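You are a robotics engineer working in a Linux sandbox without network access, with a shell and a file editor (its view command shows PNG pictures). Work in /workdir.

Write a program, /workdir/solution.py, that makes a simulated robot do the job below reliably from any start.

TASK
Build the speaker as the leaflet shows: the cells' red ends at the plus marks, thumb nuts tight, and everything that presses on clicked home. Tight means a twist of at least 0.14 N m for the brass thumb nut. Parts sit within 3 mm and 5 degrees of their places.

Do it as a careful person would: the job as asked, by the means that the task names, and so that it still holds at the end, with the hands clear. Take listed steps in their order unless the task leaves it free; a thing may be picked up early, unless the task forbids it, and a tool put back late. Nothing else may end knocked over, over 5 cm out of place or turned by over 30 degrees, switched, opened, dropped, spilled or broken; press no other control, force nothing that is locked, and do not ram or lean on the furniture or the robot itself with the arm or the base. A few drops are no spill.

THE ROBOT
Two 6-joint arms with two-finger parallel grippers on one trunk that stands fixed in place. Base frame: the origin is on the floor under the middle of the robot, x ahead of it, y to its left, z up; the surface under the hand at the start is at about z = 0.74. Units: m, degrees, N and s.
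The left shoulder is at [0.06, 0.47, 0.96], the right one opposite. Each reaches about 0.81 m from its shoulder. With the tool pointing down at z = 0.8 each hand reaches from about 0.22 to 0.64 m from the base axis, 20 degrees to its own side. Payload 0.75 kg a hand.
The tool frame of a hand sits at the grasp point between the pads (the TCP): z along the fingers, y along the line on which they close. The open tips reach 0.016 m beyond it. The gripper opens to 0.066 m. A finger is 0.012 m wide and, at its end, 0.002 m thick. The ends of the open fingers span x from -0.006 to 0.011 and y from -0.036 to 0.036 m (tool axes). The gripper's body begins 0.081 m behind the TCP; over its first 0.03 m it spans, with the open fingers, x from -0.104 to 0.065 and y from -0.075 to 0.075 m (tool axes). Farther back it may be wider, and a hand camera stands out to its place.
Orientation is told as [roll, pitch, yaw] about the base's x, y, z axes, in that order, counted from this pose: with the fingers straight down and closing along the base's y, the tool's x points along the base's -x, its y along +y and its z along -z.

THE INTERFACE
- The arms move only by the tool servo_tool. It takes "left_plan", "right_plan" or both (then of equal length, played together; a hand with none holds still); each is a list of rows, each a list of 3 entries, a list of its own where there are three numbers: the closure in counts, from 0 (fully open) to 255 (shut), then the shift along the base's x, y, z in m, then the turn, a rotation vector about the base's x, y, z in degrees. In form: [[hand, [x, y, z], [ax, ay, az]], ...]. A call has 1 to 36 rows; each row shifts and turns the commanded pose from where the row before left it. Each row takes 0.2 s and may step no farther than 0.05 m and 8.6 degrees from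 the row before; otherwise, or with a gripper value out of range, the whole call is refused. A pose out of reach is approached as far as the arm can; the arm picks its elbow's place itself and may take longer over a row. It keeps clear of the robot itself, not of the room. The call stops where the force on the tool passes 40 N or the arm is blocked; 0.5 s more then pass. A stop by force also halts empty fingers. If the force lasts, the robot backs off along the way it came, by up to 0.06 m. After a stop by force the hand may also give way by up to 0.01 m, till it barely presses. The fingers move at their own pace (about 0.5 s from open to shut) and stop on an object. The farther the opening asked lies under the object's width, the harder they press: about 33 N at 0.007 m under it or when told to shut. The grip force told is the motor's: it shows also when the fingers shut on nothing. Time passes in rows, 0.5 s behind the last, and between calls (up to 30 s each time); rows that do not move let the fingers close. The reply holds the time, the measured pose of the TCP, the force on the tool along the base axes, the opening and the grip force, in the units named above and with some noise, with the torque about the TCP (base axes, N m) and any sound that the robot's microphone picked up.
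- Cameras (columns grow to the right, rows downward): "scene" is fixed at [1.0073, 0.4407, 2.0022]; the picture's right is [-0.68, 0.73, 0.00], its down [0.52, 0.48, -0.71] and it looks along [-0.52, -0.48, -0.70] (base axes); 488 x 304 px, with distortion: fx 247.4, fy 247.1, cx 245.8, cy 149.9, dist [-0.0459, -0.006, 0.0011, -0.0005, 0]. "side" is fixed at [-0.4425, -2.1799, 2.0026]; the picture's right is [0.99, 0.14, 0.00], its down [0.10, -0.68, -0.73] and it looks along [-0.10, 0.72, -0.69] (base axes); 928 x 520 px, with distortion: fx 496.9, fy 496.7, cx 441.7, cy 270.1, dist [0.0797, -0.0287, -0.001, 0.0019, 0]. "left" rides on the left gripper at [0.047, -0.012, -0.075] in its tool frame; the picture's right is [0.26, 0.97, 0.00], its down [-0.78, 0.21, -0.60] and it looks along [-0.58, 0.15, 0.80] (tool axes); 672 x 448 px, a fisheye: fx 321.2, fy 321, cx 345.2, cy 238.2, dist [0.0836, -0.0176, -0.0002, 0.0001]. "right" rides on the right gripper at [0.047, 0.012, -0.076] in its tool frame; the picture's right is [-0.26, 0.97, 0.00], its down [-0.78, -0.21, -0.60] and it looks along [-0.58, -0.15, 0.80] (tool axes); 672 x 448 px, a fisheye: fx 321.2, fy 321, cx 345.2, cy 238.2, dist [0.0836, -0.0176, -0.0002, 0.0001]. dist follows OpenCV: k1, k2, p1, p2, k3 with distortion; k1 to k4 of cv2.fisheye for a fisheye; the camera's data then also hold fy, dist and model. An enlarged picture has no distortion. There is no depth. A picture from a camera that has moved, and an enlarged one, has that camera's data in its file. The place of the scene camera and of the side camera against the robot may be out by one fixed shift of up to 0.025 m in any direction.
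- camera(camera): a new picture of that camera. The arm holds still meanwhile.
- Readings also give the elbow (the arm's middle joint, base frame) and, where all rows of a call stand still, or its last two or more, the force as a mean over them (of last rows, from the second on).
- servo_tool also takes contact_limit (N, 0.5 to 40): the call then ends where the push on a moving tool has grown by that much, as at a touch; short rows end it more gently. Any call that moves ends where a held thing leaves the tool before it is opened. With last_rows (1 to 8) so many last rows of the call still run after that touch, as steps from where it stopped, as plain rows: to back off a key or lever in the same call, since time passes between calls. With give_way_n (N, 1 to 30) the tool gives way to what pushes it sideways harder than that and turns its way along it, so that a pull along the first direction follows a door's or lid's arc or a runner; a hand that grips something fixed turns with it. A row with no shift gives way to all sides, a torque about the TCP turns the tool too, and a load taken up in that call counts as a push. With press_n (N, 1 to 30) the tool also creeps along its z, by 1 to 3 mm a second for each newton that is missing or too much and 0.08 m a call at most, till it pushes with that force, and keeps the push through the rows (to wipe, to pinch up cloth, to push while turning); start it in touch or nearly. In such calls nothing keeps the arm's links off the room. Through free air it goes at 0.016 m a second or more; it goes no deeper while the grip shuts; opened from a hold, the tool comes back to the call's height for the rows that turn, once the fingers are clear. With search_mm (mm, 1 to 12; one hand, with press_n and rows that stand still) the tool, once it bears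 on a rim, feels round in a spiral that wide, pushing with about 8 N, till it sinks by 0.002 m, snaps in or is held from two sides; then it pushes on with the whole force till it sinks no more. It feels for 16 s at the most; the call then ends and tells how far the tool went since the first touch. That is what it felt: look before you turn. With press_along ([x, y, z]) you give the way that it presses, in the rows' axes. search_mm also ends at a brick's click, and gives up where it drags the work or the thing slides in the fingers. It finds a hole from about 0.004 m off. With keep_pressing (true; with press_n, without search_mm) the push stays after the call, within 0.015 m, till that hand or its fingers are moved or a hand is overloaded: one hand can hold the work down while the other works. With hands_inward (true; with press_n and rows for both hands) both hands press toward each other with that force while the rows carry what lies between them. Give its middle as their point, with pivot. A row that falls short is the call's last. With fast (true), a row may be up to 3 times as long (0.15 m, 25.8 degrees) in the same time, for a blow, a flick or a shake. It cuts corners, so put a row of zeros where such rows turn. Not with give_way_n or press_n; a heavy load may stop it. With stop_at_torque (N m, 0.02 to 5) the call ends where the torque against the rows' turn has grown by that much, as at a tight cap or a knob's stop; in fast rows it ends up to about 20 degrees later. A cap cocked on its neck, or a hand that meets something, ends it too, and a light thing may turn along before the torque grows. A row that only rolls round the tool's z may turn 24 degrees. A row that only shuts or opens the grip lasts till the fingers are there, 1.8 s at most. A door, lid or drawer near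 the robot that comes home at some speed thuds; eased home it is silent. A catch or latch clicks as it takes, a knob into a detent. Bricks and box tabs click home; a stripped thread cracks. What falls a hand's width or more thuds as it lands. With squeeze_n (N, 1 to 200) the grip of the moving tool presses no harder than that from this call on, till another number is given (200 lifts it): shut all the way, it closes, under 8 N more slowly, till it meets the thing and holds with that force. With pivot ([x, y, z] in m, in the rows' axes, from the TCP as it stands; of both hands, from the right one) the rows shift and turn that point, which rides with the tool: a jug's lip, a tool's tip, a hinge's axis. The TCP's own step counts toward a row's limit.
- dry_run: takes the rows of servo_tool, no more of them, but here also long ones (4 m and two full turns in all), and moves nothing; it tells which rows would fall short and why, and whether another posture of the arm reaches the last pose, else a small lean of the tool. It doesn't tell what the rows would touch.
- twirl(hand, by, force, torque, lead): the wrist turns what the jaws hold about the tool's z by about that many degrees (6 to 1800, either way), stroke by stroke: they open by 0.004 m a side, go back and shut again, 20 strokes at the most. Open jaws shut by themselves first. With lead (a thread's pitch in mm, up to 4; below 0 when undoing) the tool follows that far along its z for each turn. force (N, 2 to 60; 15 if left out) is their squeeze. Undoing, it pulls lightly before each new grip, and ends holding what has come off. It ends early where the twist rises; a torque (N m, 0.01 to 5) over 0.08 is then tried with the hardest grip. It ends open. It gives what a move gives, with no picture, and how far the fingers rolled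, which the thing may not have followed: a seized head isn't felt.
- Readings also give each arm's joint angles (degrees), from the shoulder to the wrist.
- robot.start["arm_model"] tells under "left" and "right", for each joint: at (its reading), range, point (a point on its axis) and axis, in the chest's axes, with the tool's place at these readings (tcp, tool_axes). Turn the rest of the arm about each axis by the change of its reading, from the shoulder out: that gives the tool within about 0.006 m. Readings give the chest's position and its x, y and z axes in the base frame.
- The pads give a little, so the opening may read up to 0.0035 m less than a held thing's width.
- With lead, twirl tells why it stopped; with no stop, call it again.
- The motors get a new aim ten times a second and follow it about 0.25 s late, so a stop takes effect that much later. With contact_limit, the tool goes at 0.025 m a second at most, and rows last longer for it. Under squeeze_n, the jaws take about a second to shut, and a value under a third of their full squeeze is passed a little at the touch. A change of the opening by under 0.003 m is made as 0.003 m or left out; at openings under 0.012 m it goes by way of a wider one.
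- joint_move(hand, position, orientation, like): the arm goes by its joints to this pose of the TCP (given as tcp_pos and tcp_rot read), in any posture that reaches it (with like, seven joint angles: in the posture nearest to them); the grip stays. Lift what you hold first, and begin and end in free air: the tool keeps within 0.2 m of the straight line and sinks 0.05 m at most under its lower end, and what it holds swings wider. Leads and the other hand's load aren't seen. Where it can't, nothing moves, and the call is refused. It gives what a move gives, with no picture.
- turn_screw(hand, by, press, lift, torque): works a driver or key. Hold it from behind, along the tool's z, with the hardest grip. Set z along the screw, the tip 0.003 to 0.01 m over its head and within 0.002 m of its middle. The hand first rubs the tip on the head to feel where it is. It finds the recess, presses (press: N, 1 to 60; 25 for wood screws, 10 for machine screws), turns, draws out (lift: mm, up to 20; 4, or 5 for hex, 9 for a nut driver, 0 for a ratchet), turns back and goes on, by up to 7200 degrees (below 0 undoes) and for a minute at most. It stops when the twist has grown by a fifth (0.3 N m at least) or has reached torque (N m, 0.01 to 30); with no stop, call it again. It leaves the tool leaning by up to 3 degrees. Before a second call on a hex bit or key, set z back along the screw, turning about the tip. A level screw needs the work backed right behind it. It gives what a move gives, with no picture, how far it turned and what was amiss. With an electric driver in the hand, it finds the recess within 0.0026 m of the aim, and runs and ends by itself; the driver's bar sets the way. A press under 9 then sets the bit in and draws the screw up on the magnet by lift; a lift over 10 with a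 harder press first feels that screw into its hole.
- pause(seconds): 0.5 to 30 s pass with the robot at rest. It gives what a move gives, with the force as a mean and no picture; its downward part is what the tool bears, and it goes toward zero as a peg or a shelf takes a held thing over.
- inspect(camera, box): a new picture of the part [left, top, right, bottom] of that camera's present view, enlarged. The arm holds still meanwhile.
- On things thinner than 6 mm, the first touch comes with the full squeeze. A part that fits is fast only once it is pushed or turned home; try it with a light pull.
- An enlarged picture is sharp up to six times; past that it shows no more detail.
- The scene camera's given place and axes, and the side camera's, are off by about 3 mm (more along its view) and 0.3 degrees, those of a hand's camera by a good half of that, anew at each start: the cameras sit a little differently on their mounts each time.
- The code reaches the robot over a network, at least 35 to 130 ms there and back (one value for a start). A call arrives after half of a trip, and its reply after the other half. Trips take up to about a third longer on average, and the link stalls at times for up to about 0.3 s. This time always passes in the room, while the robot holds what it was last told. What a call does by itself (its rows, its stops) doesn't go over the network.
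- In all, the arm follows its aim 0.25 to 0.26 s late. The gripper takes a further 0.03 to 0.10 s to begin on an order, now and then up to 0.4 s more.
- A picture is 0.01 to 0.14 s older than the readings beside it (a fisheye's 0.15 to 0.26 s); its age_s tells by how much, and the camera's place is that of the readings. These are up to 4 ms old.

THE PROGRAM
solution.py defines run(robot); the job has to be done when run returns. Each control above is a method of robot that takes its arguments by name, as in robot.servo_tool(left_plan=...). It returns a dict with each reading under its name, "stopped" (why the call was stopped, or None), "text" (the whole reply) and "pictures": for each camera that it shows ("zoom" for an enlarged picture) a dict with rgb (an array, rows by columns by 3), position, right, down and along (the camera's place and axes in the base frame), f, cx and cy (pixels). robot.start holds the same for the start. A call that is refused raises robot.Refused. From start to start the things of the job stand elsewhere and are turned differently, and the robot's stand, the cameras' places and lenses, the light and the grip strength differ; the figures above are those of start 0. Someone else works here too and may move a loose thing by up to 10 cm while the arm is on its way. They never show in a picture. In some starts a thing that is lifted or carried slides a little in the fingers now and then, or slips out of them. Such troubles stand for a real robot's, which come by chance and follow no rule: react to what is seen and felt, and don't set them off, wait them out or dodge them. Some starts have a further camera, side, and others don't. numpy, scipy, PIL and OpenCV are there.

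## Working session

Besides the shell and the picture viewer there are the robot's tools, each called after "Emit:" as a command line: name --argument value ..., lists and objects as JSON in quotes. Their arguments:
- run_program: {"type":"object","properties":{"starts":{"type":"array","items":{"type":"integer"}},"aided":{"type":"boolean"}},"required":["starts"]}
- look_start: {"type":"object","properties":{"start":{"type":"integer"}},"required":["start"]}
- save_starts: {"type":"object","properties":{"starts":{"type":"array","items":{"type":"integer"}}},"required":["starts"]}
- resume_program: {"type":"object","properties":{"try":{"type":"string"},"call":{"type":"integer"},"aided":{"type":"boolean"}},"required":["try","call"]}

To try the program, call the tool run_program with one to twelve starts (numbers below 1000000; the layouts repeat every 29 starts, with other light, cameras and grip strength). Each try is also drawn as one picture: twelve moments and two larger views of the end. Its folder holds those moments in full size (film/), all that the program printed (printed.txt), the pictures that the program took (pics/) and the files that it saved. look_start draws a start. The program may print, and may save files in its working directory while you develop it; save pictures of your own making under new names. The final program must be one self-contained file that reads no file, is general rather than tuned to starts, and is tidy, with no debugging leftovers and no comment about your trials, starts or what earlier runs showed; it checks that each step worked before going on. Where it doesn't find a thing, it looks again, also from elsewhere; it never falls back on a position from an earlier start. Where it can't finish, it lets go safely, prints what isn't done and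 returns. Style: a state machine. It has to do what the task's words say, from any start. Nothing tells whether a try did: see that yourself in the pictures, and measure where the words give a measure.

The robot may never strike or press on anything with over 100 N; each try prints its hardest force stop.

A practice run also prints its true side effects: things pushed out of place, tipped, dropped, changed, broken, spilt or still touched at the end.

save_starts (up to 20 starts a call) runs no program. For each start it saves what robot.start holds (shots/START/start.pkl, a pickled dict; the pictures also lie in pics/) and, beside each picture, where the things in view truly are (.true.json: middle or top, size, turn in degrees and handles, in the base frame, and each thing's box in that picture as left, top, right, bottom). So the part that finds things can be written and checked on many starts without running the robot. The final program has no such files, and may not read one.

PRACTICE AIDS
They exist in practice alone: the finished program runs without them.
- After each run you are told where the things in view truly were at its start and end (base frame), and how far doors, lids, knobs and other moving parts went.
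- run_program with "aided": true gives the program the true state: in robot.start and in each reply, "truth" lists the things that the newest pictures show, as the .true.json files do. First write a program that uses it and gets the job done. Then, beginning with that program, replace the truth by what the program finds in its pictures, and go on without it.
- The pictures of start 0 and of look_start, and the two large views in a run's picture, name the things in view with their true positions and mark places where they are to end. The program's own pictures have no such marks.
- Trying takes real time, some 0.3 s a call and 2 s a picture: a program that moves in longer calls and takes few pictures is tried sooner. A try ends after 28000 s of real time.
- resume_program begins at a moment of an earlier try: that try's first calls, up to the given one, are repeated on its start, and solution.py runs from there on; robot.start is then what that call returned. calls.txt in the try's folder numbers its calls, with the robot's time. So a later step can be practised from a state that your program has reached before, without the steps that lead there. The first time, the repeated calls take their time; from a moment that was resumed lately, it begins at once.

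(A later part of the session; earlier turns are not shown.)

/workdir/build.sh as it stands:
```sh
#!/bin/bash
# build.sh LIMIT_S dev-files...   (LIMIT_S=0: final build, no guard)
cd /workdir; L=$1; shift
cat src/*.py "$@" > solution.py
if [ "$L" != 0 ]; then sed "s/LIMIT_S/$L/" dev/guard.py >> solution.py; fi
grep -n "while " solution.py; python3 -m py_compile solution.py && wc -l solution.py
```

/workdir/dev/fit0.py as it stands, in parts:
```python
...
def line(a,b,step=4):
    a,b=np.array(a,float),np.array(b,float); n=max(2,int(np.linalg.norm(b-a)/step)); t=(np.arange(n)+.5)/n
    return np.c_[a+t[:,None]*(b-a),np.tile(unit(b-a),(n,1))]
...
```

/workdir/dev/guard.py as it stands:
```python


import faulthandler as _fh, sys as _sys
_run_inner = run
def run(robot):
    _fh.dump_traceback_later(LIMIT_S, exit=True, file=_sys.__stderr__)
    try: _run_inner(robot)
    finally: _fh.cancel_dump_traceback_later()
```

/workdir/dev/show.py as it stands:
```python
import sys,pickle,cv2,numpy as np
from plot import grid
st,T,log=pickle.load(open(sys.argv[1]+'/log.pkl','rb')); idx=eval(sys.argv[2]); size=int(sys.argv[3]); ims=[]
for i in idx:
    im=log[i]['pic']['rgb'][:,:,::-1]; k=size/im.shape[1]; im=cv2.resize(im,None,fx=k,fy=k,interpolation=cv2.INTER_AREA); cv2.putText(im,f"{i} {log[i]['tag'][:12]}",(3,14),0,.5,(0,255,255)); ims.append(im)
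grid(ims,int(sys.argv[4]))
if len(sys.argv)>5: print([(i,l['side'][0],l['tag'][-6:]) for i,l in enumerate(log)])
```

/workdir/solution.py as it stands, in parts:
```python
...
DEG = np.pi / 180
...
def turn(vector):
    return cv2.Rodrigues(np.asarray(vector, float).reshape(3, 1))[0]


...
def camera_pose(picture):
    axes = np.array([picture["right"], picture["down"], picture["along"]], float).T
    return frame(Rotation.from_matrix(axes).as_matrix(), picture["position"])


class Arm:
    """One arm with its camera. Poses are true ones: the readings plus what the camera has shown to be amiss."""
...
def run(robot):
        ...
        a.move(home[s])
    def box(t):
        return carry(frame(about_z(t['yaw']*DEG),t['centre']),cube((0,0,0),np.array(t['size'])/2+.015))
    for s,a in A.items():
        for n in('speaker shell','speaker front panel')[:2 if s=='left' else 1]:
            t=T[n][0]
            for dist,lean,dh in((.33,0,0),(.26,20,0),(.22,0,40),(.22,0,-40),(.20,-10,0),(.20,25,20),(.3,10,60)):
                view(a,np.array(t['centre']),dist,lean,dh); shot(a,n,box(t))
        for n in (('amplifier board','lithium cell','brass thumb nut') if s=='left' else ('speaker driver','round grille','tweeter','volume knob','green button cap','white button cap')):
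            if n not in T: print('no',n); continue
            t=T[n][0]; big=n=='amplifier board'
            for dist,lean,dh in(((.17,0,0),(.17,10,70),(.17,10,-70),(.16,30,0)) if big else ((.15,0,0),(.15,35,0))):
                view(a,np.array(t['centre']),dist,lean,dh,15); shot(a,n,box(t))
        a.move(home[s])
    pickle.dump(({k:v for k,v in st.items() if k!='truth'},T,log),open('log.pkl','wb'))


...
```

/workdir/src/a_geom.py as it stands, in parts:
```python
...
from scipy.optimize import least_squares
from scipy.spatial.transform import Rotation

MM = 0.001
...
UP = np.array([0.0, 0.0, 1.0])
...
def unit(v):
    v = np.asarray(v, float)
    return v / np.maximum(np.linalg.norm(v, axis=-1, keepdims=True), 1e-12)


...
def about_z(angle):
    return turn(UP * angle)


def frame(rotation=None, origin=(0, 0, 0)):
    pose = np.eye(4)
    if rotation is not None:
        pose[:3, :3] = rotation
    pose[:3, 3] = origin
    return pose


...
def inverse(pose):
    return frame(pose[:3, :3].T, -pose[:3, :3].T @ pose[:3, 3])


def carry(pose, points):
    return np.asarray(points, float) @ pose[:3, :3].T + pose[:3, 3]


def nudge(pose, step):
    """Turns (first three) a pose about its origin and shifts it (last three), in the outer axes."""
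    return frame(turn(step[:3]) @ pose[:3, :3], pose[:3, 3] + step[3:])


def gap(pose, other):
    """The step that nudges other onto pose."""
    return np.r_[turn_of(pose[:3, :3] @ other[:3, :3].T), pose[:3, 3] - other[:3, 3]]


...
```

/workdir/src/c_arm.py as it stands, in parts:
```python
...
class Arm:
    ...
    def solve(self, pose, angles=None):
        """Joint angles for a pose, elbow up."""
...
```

View /tmp/a.png

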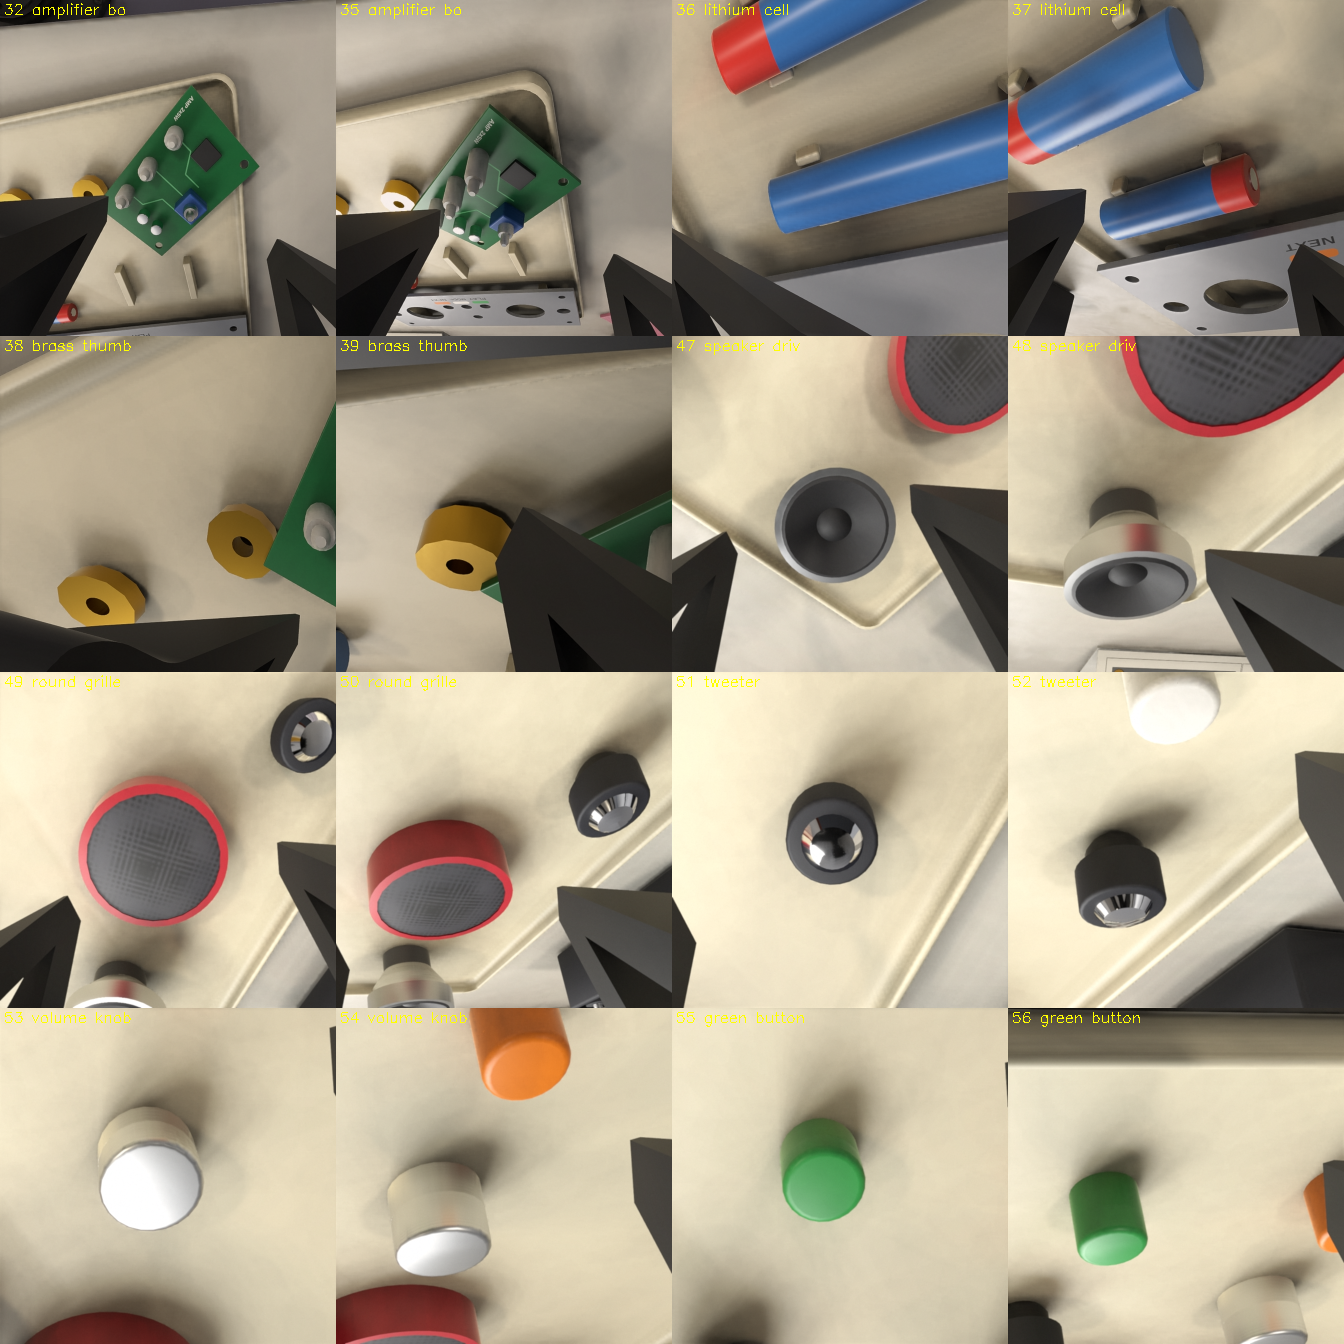

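```bash
cd /workdir && sed -i 's/^from scipy.spatial.transform import Rotation/from scipy.spatial import ConvexHull\nfrom scipy.spatial.transform import Rotation/' src/a_geom.py && cat > src/b1_shape.py <<'E'


# ---------------------------------------------------------------- shapes

def ring_points(radius, z, count, x=0.0, y=0.0):
    angles = (np.arange(count) + 0.5) * 2 * np.pi / count
    return np.c_[x + radius * np.cos(angles), y + radius * np.sin(angles), np.full(count, z)]


def box_corners(low, high):
    return np.array([(x, y, z) for x in (low[0], high[0]) for y in (low[1], high[1]) for z in (low[2], high[2])], float)


def stroke(start, end, count):
    """Edge samples (place and direction) along a line."""
    start, end = np.array(start, float), np.array(end, float)
    shares = (np.arange(count)[:, None] + 1) / (count + 1)
    return np.c_[start + shares * (end - start), np.tile(unit(end - start), (count, 1))]


class Shape:
    """What a rigid thing looks like: its edges, the convex blocks that hide what is behind them, and spots of
    known colour. It is described in mm and answers in m."""

    def __init__(self, name, low, high, round_about=None):
        self.name, self.round_about = name, round_about
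        self.corners = box_corners(low, high) * MM
        self.middle = self.corners.mean(0)
        self.size = np.ptp(self.corners, axis=0)
        self.lines, self.top_lines, self.lathes, self.blocks, self.spots = [], [], [], [], []

    def mark(self, samples, top=True):
        self.lines.append(samples)
        if top:
            self.top_lines.append(samples)

    def outline(self, corners, z, spacing=4.0, top=True):
        for a, b in zip(corners, np.roll(corners, -1, axis=0)):
            self.mark(stroke((*a, z), (*b, z), max(1, int(np.linalg.norm(np.subtract(b, a)) / spacing))), top)

    def rectangle(self, x, y, z, half_x, half_y, spacing=4.0, top=True):
        self.outline(np.array([(-1, -1), (1, -1), (1, 1), (-1, 1)]) * (half_x, half_y) + (x, y), z, spacing, top)

    def circle(self, x, y, z, radius, count, top=True):
        spokes = ring_points(1, 0, count)
        self.mark(np.c_[spokes * radius + (x, y, z), np.cross(UP, spokes)], top)

    def block(self, points):
        planes = ConvexHull(np.array(points, float)).equations
        planes = planes[np.unique(planes.round(4), axis=0, return_index=True)[1]]
        self.blocks.append(np.c_[planes[:, :3], (planes[:, 3] + 0.12) * MM])

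    def box(self, x, y, half_x, half_y, bottom, top, spacing=None):
        self.block(box_corners((x - half_x, y - half_y, bottom), (x + half_x, y + half_y, top)))
        if spacing:
            self.rectangle(x, y, top, half_x, half_y, spacing)

    def lathe(self, profile, x=0.0, y=0.0, count=24, rotation=np.eye(3)):
        """A turned solid, from the bottom up, as (radius, height, whether a crease shows there)."""
        place = frame(rotation, (x, y, 0))
        self.lathes.append((np.array(profile, float), place, count))
        for (r0, z0, _), (r1, z1, _) in zip(profile, profile[1:]):
            if z1 - z0 > 0.5:
                self.block(carry(place, np.r_[ring_points(r0, z0, 12), ring_points(r1, z1, 12)]))

    def colour(self, tone, points):
        self.spots += [(np.array(point, float) * MM, tone) for point in points]

    def edges(self, eye):
        """The edges that would show from this place of the shape's frame, if nothing hid them."""
        found = list(self.lines)
        for profile, place, count in self.lathes:
            samples = self.lathe_edges(profile, carry(inverse(place), eye / MM), count)
            found.append(np.c_[carry(place, samples[:, :3]), samples[:, 3:] @ place[:3, :3].T])
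        return np.vstack(found) * (MM, MM, MM, 1, 1, 1) if found else np.zeros((0, 6))

    @staticmethod
    def lathe_edges(profile, eye, count):
        spokes = ring_points(1, 0, count)
        closed = np.r_[[(0, profile[0, 1])], profile[:, :2], [(0, profile[-1, 1])]]
        runs = np.diff(closed, axis=0)
        facing = runs[:, 1:] * (spokes @ eye - closed[:-1, :1]) - runs[:, :1] * (eye[2] - closed[:-1, 1:]) > 0
        found = []
        for k, (radius, z, crease) in enumerate(profile):
            shows = facing[k] | facing[k + 1] if crease else facing[k] ^ facing[k + 1]
            found.append(np.c_[spokes * radius + UP * z, np.cross(UP, spokes)][shows])
        for (r0, z0, _), (r1, z1, _) in zip(profile, profile[1:]):
            if z1 - z0 > 2:
                cosine = (r0 + (r1 - r0) / (z1 - z0) * (eye[2] - z0)) / max(np.hypot(eye[0], eye[1]), 1e-6)
                for side in (-1, 1) if abs(cosine) < 0.95 else ():
                    spoke = about_z(np.arctan2(eye[1], eye[0]) + side * np.arccos(cosine))[:, 0]
                    steps = int(np.clip((z1 - z0) * count / (9 * max(r0, r1)), 1, 16))
                    found.append(stroke(spoke * r0 + UP * z0, spoke * r1 + UP * z1, steps))
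        return np.vstack(found)

    def hides(self, eye, points):
        """Which of these points of its frame lie behind or inside the shape, seen from the eye."""
        hidden = np.zeros(len(points), bool)
        for planes in self.blocks:
            at_eye = planes[:, :3] @ eye + planes[:, 3]
            slope = (points - eye) @ planes[:, :3].T
            crossing = -at_eye / np.where(np.abs(slope) < 1e-12, 1e-12, slope)
            enters = np.where(slope < 0, crossing, 0).max(1)
            leaves = np.where(slope >= 0, crossing, 1).min(1)
            hidden |= enters < np.minimum(leaves, 1)
        return hidden
E
cat > src/d_view.py <<'E'


# ---------------------------------------------------------------- pictures

TONES = {
    "red": lambda hue, sat, light: ((hue < 14) | (hue > 335)) & (sat > 0.33),
    "orange": lambda hue, sat, light: (hue > 12) & (hue < 42) & (sat > 0.5),
    "yellow": lambda hue, sat, light: (hue > 28) & (hue < 62) & (sat > 0.5),
    "green": lambda hue, sat, light: (hue > 85) & (hue < 175) & (sat > 0.22),
    "blue": lambda hue, sat, light: (hue > 192) & (hue < 245) & (sat > 0.36),
    "dark": lambda hue, sat, light: (light < 0.62) & ((sat < 0.4) | (light < 0.25)),
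    "grey": lambda hue, sat, light: (light > 0.2) & (sat < 0.33),
    "pale": lambda hue, sat, light: (light > 0.55) & (sat < 0.38),
}


class Sighting:
    """A shape's pose as fitted to a picture, with the share of its edges that show and that agree."""

    def __init__(self, pose, agreement=0.0, shown=0.0, tone=0.0, spread=np.full(6, np.inf)):
        self.pose, self.agreement, self.shown, self.tone, self.spread = pose, agreement, shown, tone, spread

    @property
    def score(self):
        return self.agreement * min(1.0, self.tone + 0.3) * min(1.0, self.shown / 0.3)


class View:
    """An enlarged picture with its camera's pose and the things (shape, pose) that stand in the way."""

    def __init__(self, picture, camera, covers=()):
        self.camera, self.covers = camera, list(covers)
        self.focal, self.centre = picture["f"], np.array([picture["cx"], picture["cy"]])
        self.rgb = np.ascontiguousarray(picture["rgb"])
        self.image = cv2.GaussianBlur(255 * (self.rgb.astype(np.float32) / 255) ** 0.8, (0, 0), 1.0)
        self.size = np.array(self.rgb.shape[1::-1])
        rise = np.linalg.norm(self.image[:, 1:] - self.image[:, :-1], axis=2)
        self.faintest = max(1.5, 3.0 * float(np.median(rise)))
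        self.masks = {}

    def project(self, points):
        local = (points - self.camera[:3, 3]) @ self.camera[:3, :3]
        return local[..., :2] / np.maximum(local[..., 2:], 1e-3) * self.focal + self.centre

    def pixel_size(self, point):
        return max((point - self.camera[:3, 3]) @ self.camera[:3, 2], 0.03) / self.focal

    def inside(self, pixels):
        return ((pixels > 4) & (pixels < self.size - 5)).all(-1)

    def shows(self, points, others=()):
        seen = self.inside(self.project(points))
        for shape, pose in (*self.covers, *others):
            back = inverse(pose)
            seen[seen] = ~shape.hides(carry(back, self.camera[:3, 3]), carry(back, points[seen]))
        return seen

    def edges_of(self, shape, pose, others=()):
        """The shape's edge samples in plain sight, and their share of those that it does not hide itself."""
        eye = carry(inverse(pose), self.camera[:3, 3])
        edges = shape.edges(eye)
        edges = edges[~shape.hides(eye, edges[:, :3])]
        seen = self.shows(carry(pose, edges[:, :3]), others)
        return edges[seen], seen.sum() / max(len(seen), 1)

    def mask(self, tone):
        if tone not in self.masks:
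            hue, sat, value = cv2.split(cv2.cvtColor(cv2.GaussianBlur(self.rgb, (0, 0), 1.5).astype(np.float32) / 255,
                                                     cv2.COLOR_RGB2HSV))
            self.masks[tone] = TONES[tone](hue, sat, value / np.percentile(value, 75))
        return self.masks[tone]

    def sample(self, field, pixels):
        index = np.clip(np.round(pixels), 0, self.size - 1).astype(int)
        return field[index[..., 1], index[..., 0]]

    def tone_agreement(self, shape, pose, others=()):
        if not shape.spots:
            return 1.0
        points = carry(pose, [point for point, _ in shape.spots])
        seen = self.shows(points, (*others, (shape, pose)))
        hits = np.array([self.sample(self.mask(tone), pixel) for (_, tone), pixel in zip(shape.spots, self.project(points))])
        return hits[seen].mean() if seen.any() else 0.7

    def probe(self, pose, edges, span):
        """For each edge sample: how far across it the picture has an edge, how strong that is, and how the sample
        moves across with a nudge of the pose."""
        points = carry(pose, edges[:, :3])
        pixels = self.project(points)
        along = unit(self.project(points + 1e-4 * edges[:, 3:] @ pose[:3, :3].T) - pixels)
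        across = along[:, ::-1] * (1, -1)
        steps = np.arange(-span - 1.5, span + 1.51, 0.5)
        profile = 0
        for aside in (-3, -1, 1, 3):
            grid = (pixels[:, None] + steps[:, None] * across[:, None] + aside * along[:, None]).astype(np.float32)
            profile += cv2.remap(self.image, grid[..., 0], grid[..., 1], cv2.INTER_LINEAR, borderMode=cv2.BORDER_REPLICATE) / 4
        rise = np.linalg.norm(profile[:, 4:] - profile[:, :-4], axis=2)
        steps, middle = steps[3:-3], rise[:, 1:-1]
        peaks = (middle >= rise[:, :-2]) & (middle > rise[:, 2:]) & (middle > self.faintest)
        appeal = peaks * np.minimum(middle, 8 * self.faintest) * np.exp(-0.5 * (steps / (0.6 * span)) ** 2)
        best, rows = appeal.argmax(1), np.arange(len(edges))
        before, peak, after = (rise[rows, best + k] for k in range(3))
        offset = steps[best] + 0.25 * (before - after) / np.minimum(before - 2 * peak + after, -1e-6)
        strength = (appeal.max(1) > 0) * np.minimum(peak / (2.5 * self.faintest), 1) * self.inside(pixels)
        local = (points - self.camera[:3, 3]) @ self.camera[:3, :3]
        slope = self.focal / local[:, 2:] * np.c_[across, -(across * local[:, :2]).sum(1) / local[:, 2]] @ self.camera[:3, :3].T
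        return np.where(strength > 0, offset, 0), strength, np.c_[np.cross(points - pose[:3, 3], slope), slope]

    def fit(self, shape, guess, leeway, reach=3 * MM, others=(), start=None):
        """Moves the shape till its edges lie on the picture's. leeway is how far (turns, shifts; or their
        covariance) it may plausibly be from the guess, reach how far off the edges are sought at first."""
        prior = np.linalg.inv(np.diag(np.square(leeway)) if np.ndim(leeway) == 1 else leeway)
        pose = guess if start is None else start
        pixel = self.pixel_size(carry(pose, shape.middle))
        finest = max(2.0, 0.45 * MM / pixel)
        for k, span in enumerate(np.geomspace(np.clip(reach / pixel, finest, 40), finest, 9)):
            if k % 4 == 0:
                edges, shown = self.edges_of(shape, pose, others)
                if len(edges) < 8:
                    return Sighting(pose)
            offset, strength, jacobian = self.probe(pose, edges, span)
            step, astray = np.zeros(6), gap(guess, pose)
            noise = max(span / 3, 1.0) ** 2 * max(1.0, len(edges) / 40)
            for _ in range(4):
                weight = strength / (1 + ((offset - jacobian @ step) / (span / 2.5)) ** 2) ** 2 / noise
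                information = jacobian.T @ (jacobian * weight[:, None]) + prior
                step = np.linalg.solve(information, jacobian.T @ (weight * offset) + prior @ astray)
            pose = nudge(pose, step)
        offset, strength, _ = self.probe(pose, edges, 1.5 * finest)
        agreement = np.mean(strength * (np.abs(offset) < 0.7 * finest))
        return Sighting(pose, agreement, shown, self.tone_agreement(shape, pose, others),
                        np.sqrt(np.diag(np.linalg.inv(information))))

    def edge_field(self, blur):
        """How clearly edges run at each pixel, with the direction as a doubled angle."""
        image = cv2.GaussianBlur(self.image, (0, 0), max(0.5, blur / 3))
        gx, gy = cv2.Sobel(image, -1, 1, 0) / 8, cv2.Sobel(image, -1, 0, 1) / 8
        field = np.dstack([(gx * gx - gy * gy).sum(2), 2 * (gx * gy).sum(2)])
        field /= np.linalg.norm(field, axis=2, keepdims=True) + (2.5 * self.faintest / max(1, blur / 2)) ** 2
        return cv2.GaussianBlur(field, (0, 0), max(0.5, blur / 2))

    def seek(self, shape, around, extent, turns=(0.0,), pitch=2 * MM, count=5, others=()):
        """Likely poses of a shape within an extent (x, y) of a pose, turned about the vertical by one of the turns."""
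        xs, ys = (np.arange(-half, half + 1e-9, pitch) for half in extent)
        places = (np.array(np.meshgrid(xs, ys, [0.0])).reshape(3, -1).T + around[:3, 3]).astype(np.float32)
        places = places[self.inside(self.project(places + around[:3, :3] @ shape.middle))]
        if not len(places):
            return []
        rotations = [about_z(angle) @ around[:3, :3] for angle in turns]
        depth = self.project(places).mean(0)
        known = self.open_sky(others)
        tones = np.ones((len(rotations), len(places)), np.float32)
        if shape.spots:
            tones[:] = 0
            fields = {tone: np.where(known, self.mask(tone), np.float32(0.5)) for tone in {t for _, t in shape.spots}}
            for row, rotation in zip(tones, rotations):
                for point, tone in shape.spots:
                    row += self.sample(fields[tone], self.project(places + rotation @ point)) / len(shape.spots)
        floor = max(0.6 * tones.max(), np.sort(tones, axis=None)[-min(tones.size, 40000)])
        field = self.edge_field(pitch / self.pixel_size(places.mean(0))) * known[..., None]
        lines = np.vstack(shape.top_lines)
        lines = lines[np.linspace(0, len(lines) - 1, min(len(lines), 90)).astype(int)]
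        ranked = []
        for row, rotation in zip(tones, rotations):
            kept = places[row >= floor]
            if len(kept):
                points = kept[:, None] + lines[:, :3] @ rotation.T * MM
                pixels = self.project(points)
                along = unit(self.project(points + lines[:, 3:] @ rotation.T * 1e-4) - pixels)
                seen = self.sample(field, pixels)
                match = (seen[..., 0] * (along[..., 1] ** 2 - along[..., 0] ** 2) - seen[..., 1] * 2 * along.prod(-1)).mean(1)
                score = (match + 0.1) * row[row >= floor] ** 2
                ranked += [(score[k], frame(rotation, kept[k])) for k in np.argsort(-score)[:400]]
        chosen = []
        for _, pose in sorted(ranked, key=lambda entry: -entry[0])[:3000]:
            if all(np.abs(carry(pose, shape.corners) - carry(other, shape.corners)).max() > 3.5 * pitch for other in chosen):
                chosen.append(pose)
                if len(chosen) == count:
                    break
        return chosen

    def open_sky(self, others=()):
        """The pixels that no cover hides, without the picture's border."""
        known = np.zeros(self.rgb.shape[:2], np.uint8)
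        known[2:-2, 2:-2] = 1
        for shape, pose in (*self.covers, *others):
            for points in shape.hulls:
                pixels = np.clip(self.project(carry(pose, points)), -2e4, 2e4).astype(np.int32)
                cv2.fillConvexPoly(known, cv2.convexHull(pixels), 0)
        return known > 0
E
python3 - <<'E'
s=open('/workdir/src/b1_shape.py').read()
s=s.replace("self.lines, self.top_lines, self.lathes, self.blocks, self.spots = [], [], [], [], []","self.lines, self.top_lines, self.lathes, self.blocks, self.hulls, self.spots = [], [], [], [], [], []")
s=s.replace("""        planes = ConvexHull(np.array(points, float)).equations
""","""        self.hulls.append(np.array(points, float) * MM)
        planes = ConvexHull(np.array(points, float)).equations
""")
open('/workdir/src/b1_shape.py','w').write(s)
s=open('/workdir/src/d_view.py').read().replace("        depth = self.project(places).mean(0)\n","")
open('/workdir/src/d_view.py','w').write(s)
E
cd dev; cat > fing0.py <<'E'
import pickle,cv2,numpy as np
from plot import grid
st,T,log=pickle.load(open('../runs/016_start7/log.pkl','rb')); ims=[]
for i in (7,9,10,8):
    p=log[i]['pic']; im=(255*(p['rgb'][:,:,::-1]/255)**.55).astype(np.uint8); print(i,log[i]['opening'],p['f'],p['cx'],p['cy'])
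    for k in range(0,672,50): cv2.putText(im,str(k),(k,10),0,.3,(0,0,255)); cv2.putText(im,str(k),(0,k),0,.3,(0,0,255)); im[::50,k]=(0,0,255); 
    ims.append(im)
grid(ims,2)
E
timeout 60 python3 fing0.py
```

```text
7 0.066 563.6 327.2 391.1
9 0.0205 1101.1 342.2 428.3
10 0.0 1202.3 344.7 438.2
8 0.066 321.2 345.2 238.2
```

View /tmp/a.png

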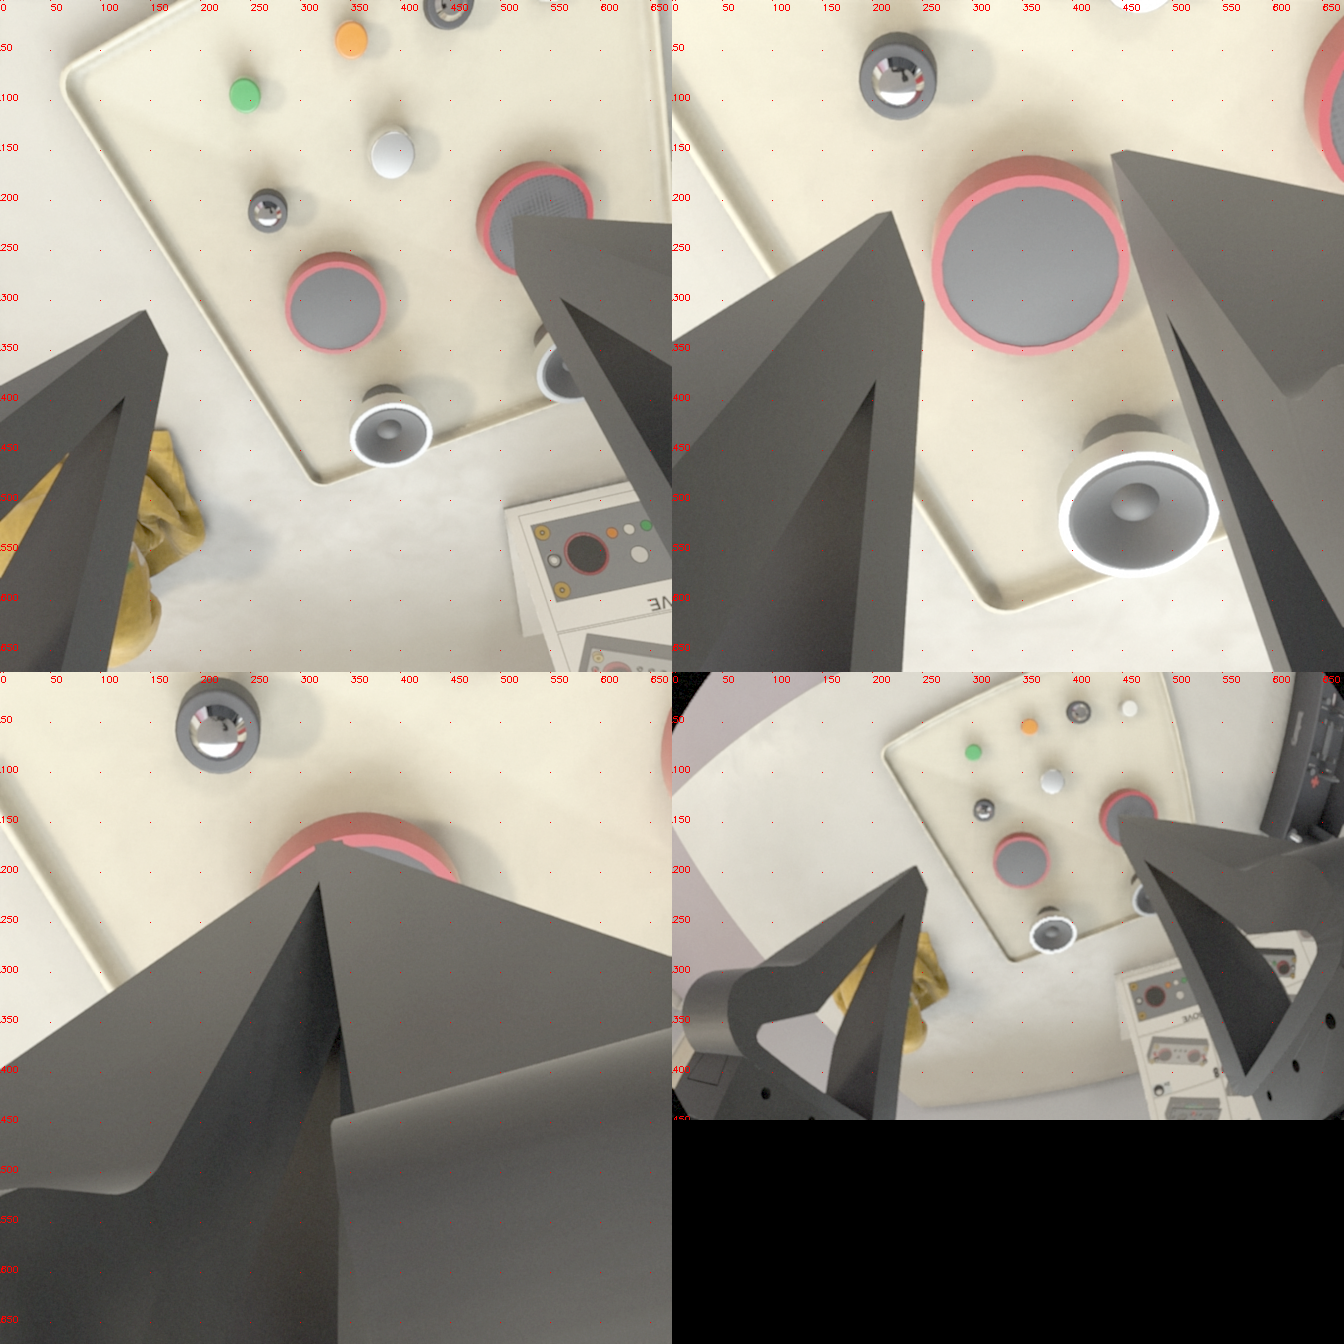

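```bash
cd /workdir && ./build.sh 0 >/dev/null; cd dev; cat > fing1.py <<'E'
import sys,pickle; sys.path.insert(0,'/workdir')
from solution import *
np.set_printoptions(precision=1,suppress=True)
st,T,log=pickle.load(open('../runs/016_start7/log.pkl','rb')); a=Arm(None,'right',st); M=a.mount
def ray(i,s,u):
    p=log[i]['pic']; d=M[:3,:3]@np.array([(u[0]-p['cx'])/p['f'],(u[1]-p['cy'])/p['f'],1]); o=M[:3,3]/MM
    return np.array([o[0],s*o[1]-log[i]['opening']*500,o[2]]),unit(d*[1,s,1])
def tri(*obs):
    A=0;b=0
    for o,d in (ray(*x) for x in obs): P=np.eye(3)-np.outer(d,d); A=A+P; b=b+P@o
    x=np.linalg.solve(A,b); return x,[np.linalg.norm(np.cross(x-o,d)).round(1) for o,d in (ray(*x) for x in obs)]
print('A',tri((7,-1,(146,310)),(7,1,(513,216)),(9,-1,(219,211)),(9,1,(438,154))))
print('B',tri((7,-1,(168,353)),(7,1,(517,272)),(9,-1,(252,303))))
def line(*obs):
    N=[];c=[]
    for i,s,u,v in obs:
        o,d=ray(i,s,u); n=unit(np.cross(d,ray(i,s,v)[1])); N.append(n);c.append(n@o)
    N=np.array(N);c=np.array(c)
    return [np.r_[np.linalg.lstsq(N[:,:2],c-N[:,2]*z,rcond=None)[0],z] for z in(16,0,-30)]
print('inner -x',line((7,-1,(168,353),(107,672)),(9,-1,(252,303),(231,672)),(7,1,(517,272),(672,545))))
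print('outer +x',line((7,-1,(140,312),(0,388)),(9,-1,(205,213),(0,337)),(7,1,(525,216),(672,223)),(9,1,(456,151),(672,192)),(10,-1,(315,177),(0,395)),(10,1,(345,173),(672,285))))
print('inner +x',line((9,1,(438,154),(603,672)),(9,-1,(219,211),(0,470)),(7,-1,(146,310),(0,452)),(10,-1,(319,211),(160,490)),(10,1,(319,211),(354,440))))
print('V',tri((7,-1,(125,396)),(7,1,(560,297)),(9,-1,(204,380)),(9,1,(495,312))))
print('knuckle',ray(10,1,(331,450)),ray(10,1,(672,355)))
E
timeout 60 python3 fing1.py
```

```text
A (array([ 8.7,  0.1, 16.8]), [np.float64(0.3), np.float64(0.5), np.float64(0.3), np.float64(0.1)])
B (array([-1.6,  0.2, 17.1]), [np.float64(0.0), np.float64(0.3), np.float64(0.3)])
inner -x [array([-1.8,  0.3, 16. ]), array([-8.1,  2.2,  0. ]), array([-20. ,   5.7, -30. ])]
outer +x [array([ 8.8,  1.3, 16. ]), array([12.1,  8.5,  0. ]), array([ 18.2,  22. , -30. ])]
inner +x [array([ 8.8, -0.6, 16. ]), array([11.5,  0.7,  0. ]), array([ 16.8,   3.2, -30. ])]
V (array([ 2.1,  2. , -0.6]), [np.float64(0.2), np.float64(0.3), np.float64(0.4), np.float64(0.1)])
knuckle (array([ 48.2,  12. , -75.5]), array([-0.6, -0.2,  0.8])) (array([ 48.2,  12. , -75.5]), array([-0.6,  0.1,  0.8]))
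```

```bash
cd /workdir
cat > dev/kitp.py <<'E'
import sys,pickle,signal; sys.path.insert(0,'/workdir'); signal.alarm(500)
from solution import *
from plot import grid
np.set_printoptions(precision=2,suppress=True,linewidth=200)
def turned(name,profile,rings,count=32):
    r=max(p[0] for p in profile); s=Shape(name,(-r,-r,0),(r,r,profile[-1][1])); s.lathe(profile,count=count)
    for rr,z in rings: s.circle(0,0,z,rr,count//2)
    top=[p for p in profile if p[0]>.8*r][-1]; t=Shape('',(0,0,0),(1,1,1)); t.circle(0,0,top[1],top[0],24); s.top_lines+=t.lines
    return s
def hand(g,w):
    s=Shape('fingers',(-10,-40,-10),(12,40,17))
    for k in(-1,1):
        f=lambda x,y,z:(x,k*(w*500+y),z)
        s.block([f(g['a'],0,g['z']),f(g['b'],0,g['z']),f(g['a'],1.5,g['z']),f(g['b'],1.5,g['z']),f(19,0,-32),f(19,23.5,-32),f(-21,0,-32),f(-21,23.5,-32)])
        s.block([f(x,y,z) for x in(-30,25) for y in(0,33) for z in(-62,-40)])
        s.mark(stroke(f(g['a'],0,g['z']),f(g['b'],0,g['z']),8)); s.mark(stroke(f(g['b'],g['i0'],g['z']),f(g['b2'],g['i1'],-10),12)); s.mark(stroke(f(g['a'],g['o0'],g['z']),f(g['a2'],g['o1'],-10),12))
    return s
GH=dict(a=8.7,b=-1.6,z=16.8,i0=0.2,i1=3.3,b2=-12,o0=1.2,o1=13,a2=14.1)
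def shell(g):
    s=Shape('shell',(-130,-55,0),(130,55,58)); H=g['H'];W=g['W']
    s.block(box_corners((-130,-55,0),(130,55,g['F'])))
    s.rectangle(0,0,H,130,55,8); s.rectangle(0,0,0,130,55,8,False)
    for k in(-1,1):
        s.box(k*(130-W/2),0,W/2,55,0,H); s.box(0,k*(55-W/2),130,W/2,0,H)
        s.mark(stroke((k*(130-W),-30,H),(k*(130-W),30,H),4),False); s.mark(stroke((-100,k*(55-W),H),(100,k*(55-W),H),10),False)
        a,b=g['ma'],g['mb'];x,y=k*g['px'],k*g['py']
        s.outline(np.array([(a,-b),(a,b),(b,b),(b,a),(-b,a),(-b,b),(-a,b),(-a,-b),(-b,-b),(-b,-a),(b,-a),(b,-b)])+[x,y],g['F']+.2)
        s.rectangle(-x,y,g['F']+.2,a,b); s.box(0,y,g['bx'],g['by'],3,g['BH'],7)
        for t in(-1,1):
            for cy in('cy1','cy2'): s.box(t*g['cx'],k*g[cy],g['ca'],g['cb'],3,g['CH'],6)
            s.box(t*g['kx'],y,g['ka'],g['kb'],3,g['KH'],4)
            s.lathe([(g['qr'],4,0),(g['qr'],g['QH'],1)],t*g['qx'],k*g['qy'],8)
            s.lathe([(g['or_'],4,0),(g['or_'],g['OH'],1)],t*117,k*41,10); s.lathe([(g['sr'],g['OH'],1),(g['sr'],g['S1'],1),(g['tr'],g['ST'],1)],t*117,k*41,12)
            s.mark(stroke((t*130,k*55,0),(t*130,k*55,H),5),False)
        s.lathe([(g['pr2'],g['QH'],0),(g['pr2'],g['P1'],0),(g['pr'],g['PH'],1)],k*g['qx'],g['qy'],8)
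    s.colour('red',[(k*54.3+dx,k*17.6+dy,4.5) for k in(-1,1) for dx,dy in((0,0),(3,0),(-3,0))]); s.colour('dark',[(x,y,44) for x in(-120,-60,0,60,120) for y in(-49,49)]+[(x,0,44) for x in(-122,-90,90,122)])
    return s
GS=dict(H=44,W=2.8,F=4,ma=6.7,mb=1.64,px=54.3,py=17.6,BH=7.5,bx=25,by=5,cx=21.1,cy1=28.8,cy2=6.4,CH=17.2,ca=3,cb=1.5,kx=34.7,KH=21.5,ka=.95,kb=5,qx=42,qy=22,QH=28.9,qr=3.8,OH=44,or_=7.5,sr=2.9,S1=57,ST=59.5,tr=1.8,PH=37,P1=33.5,pr=.8,pr2=2.1)
def panel(g):
    s=Shape('panel',(-130,-55,0),(130,55,4)); s.box(0,0,130,55,0,4,8); s.rectangle(0,0,0,130,55,16,False)
    for k in(-1,1):
        for t in(-1,1): s.circle(k*117,t*41,4,3.6,10)
        s.circle(k*114,0,4,8,14); s.circle(k*68,0,4,23.5,28)
    for x in(-24,0,24): s.circle(x,-20,4,6.2,10); s.mark(stroke((x-8,-37.85,4),(x+8,-37.85,4),4)); s.mark(stroke((x-8,-31.25,4),(x+8,-31.25,4),4))
    s.circle(0,16,4,6.2,10)
    s.colour('green',[(-24+d,-34.5,4.2) for d in(-5,0,5)]); s.colour('orange',[(24+d,-34.5,4.2) for d in(-5,0,5)]); s.colour('grey',[(x,y,4.2) for x in(-100,100) for y in(-42,42)]+[(0,42,4.2)])
    return s
def board(g):
    T=g['T']; s=Shape('board',(-48,-30,0),(48,30,27)); s.box(0,0,48,30,0,T,5); s.rectangle(0,0,0,48,30,10,False)
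    for k in(-1,1): s.circle(k*42,22,T,g['hr'],10)
    for x in(-24,0,24): s.lathe([(g['r1'],T,1),(g['r1'],g['h1'],1),(g['r2'],g['h1'],1),(g['r2'],g['h2'],1),(g['r3'],g['h3'],1)],x,-20,10)
    s.box(0,16,g['pw'],g['pw'],T,g['ph'],4); s.rectangle(0,16,T,g['pw'],g['pw'],5,False)
    s.lathe([(g['k1'],g['ph'],1),(g['k1'],g['j1'],1),(g['k2'],g['j1'],1),(g['k2'],g['j2'],1),(g['k3'],g['j3'],1)],0,16,10)
    for y in(g['cy1'],g['cy2']): s.lathe([(g['cr'],T,0),(g['cr'],g['ch'],1)],g['cx'],y,10)
    s.box(g['ix'],g['iy'],g['iw'],g['iw'],T,g['ih'],4)
    s.colour('green',[(x,y,2) for x,y in((-42,-12),(-42,10),(-25,22),(25,24),(42,8),(42,-22),(-12,-4),(12,-4))]); s.colour('blue',[(x,16+y,14.2) for x in(-6,6) for y in(-6,6)])
    return s
GB=dict(T=1.8,hr=2.7,r1=4,h1=20.5,r2=2.2,h2=24.5,r3=1.3,h3=27,pw=8,ph=13.8,k1=4,j1=20.5,k2=2.2,j2=24.5,k3=1.3,j3=27,cx=29,cy1=-2,cy2=10,cr=3.5,ch=11,ix=-29,iy=1,iw=7,ih=4.3)
def cell(g):
    s=Shape('cell',(-32.5,-9,-9),(32.5,9,9)); s.lathe([(g['r'],-g['l'],1),(g['r'],g['b'],1),(g['r'],g['l'],1)],count=28,rotation=turn((0,np.pi/2,0))); return s
SMALL={
'thumb nut':(lambda g:turned('nut',[(g['r'],0,1),(g['r'],g['h'],1)],[(g['i'],g['h'])]),dict(r=10.8,h=13,i=3.3),['h','i']),
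'driver':(lambda g:turned('driver',[(g['m'],0,1),(g['m'],g['mh'],1),(g['c0'],g['mh'],1),(g['c1'],g['ch'],1),(g['c1'],g['fh'],1),(26,g['fh'],1),(26,g['h'],1)],[(g['i'],g['h'])],40),dict(m=13,mh=10,c0=15,c1=23,ch=23,fh=27,h=39,i=22.5),['m','mh','c0','c1','ch','fh','i']),
'grille':(lambda g:turned('grille',[(g['r'],0,1),(g['r'],g['h'],1)],[(g['i'],g['ih'])],48),dict(r=29.6,h=16,i=26.5,ih=16),['h','i','ih']),
'tweeter':(lambda g:turned('tweeter',[(g['p'],0,1),(g['p'],g['ph'],0),(10.5,g['ph'],1),(10.5,g['h']-1,0),(9.7,g['h'],0)],[(g['i'],g['h'])]),dict(p=7.3,ph=8,h=19,i=7),['p','ph','h','i']),
'knob':(lambda g:turned('knob',[(11.5,0,1),(11.5,g['h']-g['c'],1),(g['t'],g['h'],1)],[]),dict(h=18,c=1,t=10.7),['c','t','h']),
'cap':(lambda g:turned('cap',[(7.5,0,1),(7.5,g['h']-g['c'],0),(g['t'],g['h'],1)],[]),dict(h=14,c=1.2,t=6.7),['c','t','h'])}
def draw(v,shape,pose,others=(),crop=True,size=336):
    e,_=v.edges_of(shape,pose,others); im=(255*(v.rgb[:,:,::-1]/255)**.7).astype(np.uint8)
    if len(e):
        fin=max(2,.45*MM/v.pixel_size(carry(pose,shape.middle))); off,st,_=v.probe(pose,e,1.5*fin)
        for u,o,k in zip(v.project(carry(pose,e[:,:3])),off,st): cv2.circle(im,tuple(np.round(u*16).astype(int)),24,(0,255,0) if k>.3 and abs(o)<.7*fin else (0,0,255),-1,cv2.LINE_AA,4)
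    if crop:
        u=v.project(carry(pose,shape.corners)); c=np.clip((u.max(0)+u.min(0))/2,0,671); h=int(np.clip(np.ptp(u,axis=0).max()/2+5,40,336)); c=np.clip(c,h,672-h).astype(int); im=im[c[1]-h:c[1]+h,c[0]-h:c[0]+h]
    return cv2.resize(im,(size,size),interpolation=cv2.INTER_AREA)
def tune(make,g,items,free,leeway,iters=8,span=(5,2.5),selfhide=True):
    g=dict(g); g0=dict(g)
    for it,sp in enumerate(np.geomspace(*span,iters)):
        H=np.eye(len(free))*2.;b=2.*np.array([g0[k]-g[k] for k in free],float);keep=[]; S=make(g); Ss=[make({**g,k:g[k]+1e-3}) for k in free]
        for item in items:
            v,pose=item[:2]
            if len(item)>2: S=make(g,item[2]); Ss=[make({**g,k:g[k]+1e-3},item[2]) for k in free]
            eye=carry(inverse(pose),v.camera[:3,3]); E=S.edges(eye); ok=(~S.hides(eye,E[:,:3])|(not selfhide))&v.shows(carry(pose,E[:,:3])); off,st,J=v.probe(pose,E[ok],sp)
            Jg=[]
            for s2 in Ss:
                E2=s2.edges(eye); Jg.append(((E2[ok,:3]-E[ok,:3])@pose[:3,:3].T*J[:,3:]).sum(1)/1e-3 if len(E2)==len(E) else 0*off)
            Jg=np.array(Jg).T; w=st/(1+(off/(sp/2.5))**2)**2; A=J.T@(J*w[:,None])+np.diag(1/np.square(leeway)); B=J.T@(Jg*w[:,None]);Ai=np.linalg.inv(A);a=J.T@(w*off)
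            H+=Jg.T@(Jg*w[:,None])-B.T@Ai@B; b+=Jg.T@(w*off)-B.T@Ai@a; keep.append((Ai,B,a,np.mean(st*(abs(off)<1.4))))
        d=np.linalg.solve(H,b)
        for k,x in zip(free,d): g[k]+=x
        for item,(Ai,B,a,_) in zip(items,keep): item[1]=nudge(item[1],Ai@(a-B@d))
    print('inl %.2f'%np.mean([k[3] for k in keep]),{k:round(float(g[k]),2) for k in g}); return g
E
cat > dev/cal1.py <<'E'
from kitp import *
import time
out={};ims=[]
for s in(19,7):
    st,T,log=pickle.load(open(f'../runs/016_start{s}/log.pkl','rb')); A={k:Arm(None,k,st) for k in('left','right')}
    for i,l in enumerate(log):
        if l['tag'] not in('speaker shell','speaker front panel'): continue
        a=A[l['side']]; t=T[l['tag']][0]; S=shell(GS) if 'shell' in l['tag'] else panel({}); W=frame(about_z(t['yaw']*DEG),(*t['centre'][:2],t['foot_top_z'][0]))
        C=camera_pose(l['pic']); v=View(l['pic'],C,[(hand(GH,l['opening']),C@inverse(a.mount))]); t0=time.time()
        c=v.seek(S,W,(.036,.036),np.arange(-9,10,3)*DEG,3*MM,3); f=max((v.fit(S,p,[4*DEG]*3+[.02]*3,8*MM) for p in c),key=lambda f:f.score); f=v.fit(S,f.pose,[4*DEG]*3+[.02]*3,2*MM)
        print(s,i,'%.2f %.2f %.2f'%(f.agreement,f.shown,f.tone),gap(f.pose,W)[:3]/DEG,'%.1fs'%(time.time()-t0)); out[s,i]=(l,W,f.pose,f.agreement)
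        if s==19 and i in(18,20,21,23,26,29,41,44): ims.append(draw(v,S,f.pose))
pickle.dump(out,open('/tmp/cal1.pkl','wb')); grid(ims,4)
E
cd dev; timeout 550 python3 cal1.py | awk '{printf "%s | ", $0; if(NR%2==0) print ""}'
```

```text
19 18 0.87 0.87 1.00 [0.38 1.92 1.59] 0.3s | 19 19 0.57 0.88 1.00 [ 1.02 -0.78  3.6 ] 0.3s | 
19 20 0.84 0.86 1.00 [0.45 1.33 1.91] 0.3s | 19 21 0.88 0.75 1.00 [0.41 1.99 1.22] 0.3s | 
19 22 0.66 0.87 1.00 [ 1.8  -1.17  2.88] 0.3s | 19 23 0.80 0.89 1.00 [-0.01  1.53  1.8 ] 0.3s | 
19 24 0.82 0.99 1.00 [0.77 0.41 2.31] 0.3s | 19 25 0.99 0.92 1.00 [0.18 1.48 2.16] 0.1s | 
19 26 0.97 0.93 1.00 [-0.46  2.    1.95] 0.1s | 19 27 0.95 0.95 1.00 [0.5  1.3  2.25] 0.1s | 
19 28 1.00 0.90 1.00 [0.27 1.29 2.12] 0.1s | 19 29 1.00 0.83 1.00 [0.62 1.13 2.18] 0.1s | 
19 30 0.99 0.97 1.00 [-0.03  1.3   2.48] 0.1s | 19 31 0.96 1.00 1.00 [0.58 0.98 2.53] 0.1s | 
19 40 0.83 0.89 1.00 [1.13 2.7  0.01] 0.3s | 19 41 0.76 0.90 1.00 [ 0.82  2.03 -1.05] 0.3s | 
19 42 0.81 0.82 1.00 [ 1.42  1.74 -0.21] 0.3s | 19 43 0.78 0.84 1.00 [ 0.22  2.82 -0.43] 0.3s | 
19 44 0.67 0.83 1.00 [ 2.04 -0.08 -0.43] 0.3s | 19 45 0.53 0.85 0.93 [ 0.15 -0.6  -2.17] 0.3s | 
19 46 0.54 0.99 0.95 [0.33 1.37 0.31] 0.3s | 7 18 0.50 0.98 0.94 [ 0.87  0.5  -0.28] 0.3s | 
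7 19 0.46 0.92 0.94 [-2.77  1.88 -0.35] 0.3s | 7 20 0.87 0.77 1.00 [ 2.94 -0.98  0.43] 0.3s | 
7 21 0.53 0.91 0.94 [-0.04  0.23  0.3 ] 0.3s | 7 22 0.54 0.75 1.00 [ 1.2  -0.49 -0.07] 0.3s | 
7 23 0.82 0.87 1.00 [ 2.61 -0.62 -0.08] 0.3s | 7 24 0.80 1.00 1.00 [ 2.88 -1.19  0.9 ] 0.3s | 
7 25 0.93 0.99 1.00 [2.65 0.78 0.81] 0.1s | 7 26 0.94 0.95 1.00 [2.17 1.55 0.04] 0.1s | 
7 27 0.98 0.93 1.00 [2.8  0.83 0.39] 0.1s | 7 28 0.98 0.90 1.00 [2.45 0.29 0.34] 0.1s | 
7 29 0.98 0.88 1.00 [2.83 0.57 0.54] 0.1s | 7 30 0.97 0.98 1.00 [2.35 0.77 0.29] 0.1s | 
7 31 0.95 0.99 1.00 [2.94 0.27 0.9 ] 0.1s | 7 40 0.82 0.99 1.00 [-0.8  -2.57  0.4 ] 0.3s | 
7 41 0.75 0.96 1.00 [-0.78 -2.72  1.53] 0.3s | 7 42 0.81 0.90 1.00 [-0.81 -2.2   1.12] 0.3s | 
7 43 0.85 0.74 1.00 [-0.58 -3.02  0.65] 0.3s | 7 44 0.82 0.77 0.93 [-0.77 -2.64  0.5 ] 0.3s | 
7 45 0.74 0.98 1.00 [-1.02 -3.14  1.38] 0.3s | 7 46 0.77 0.99 1.00 [-1.16 -2.41  0.95] 0.3s | 
```

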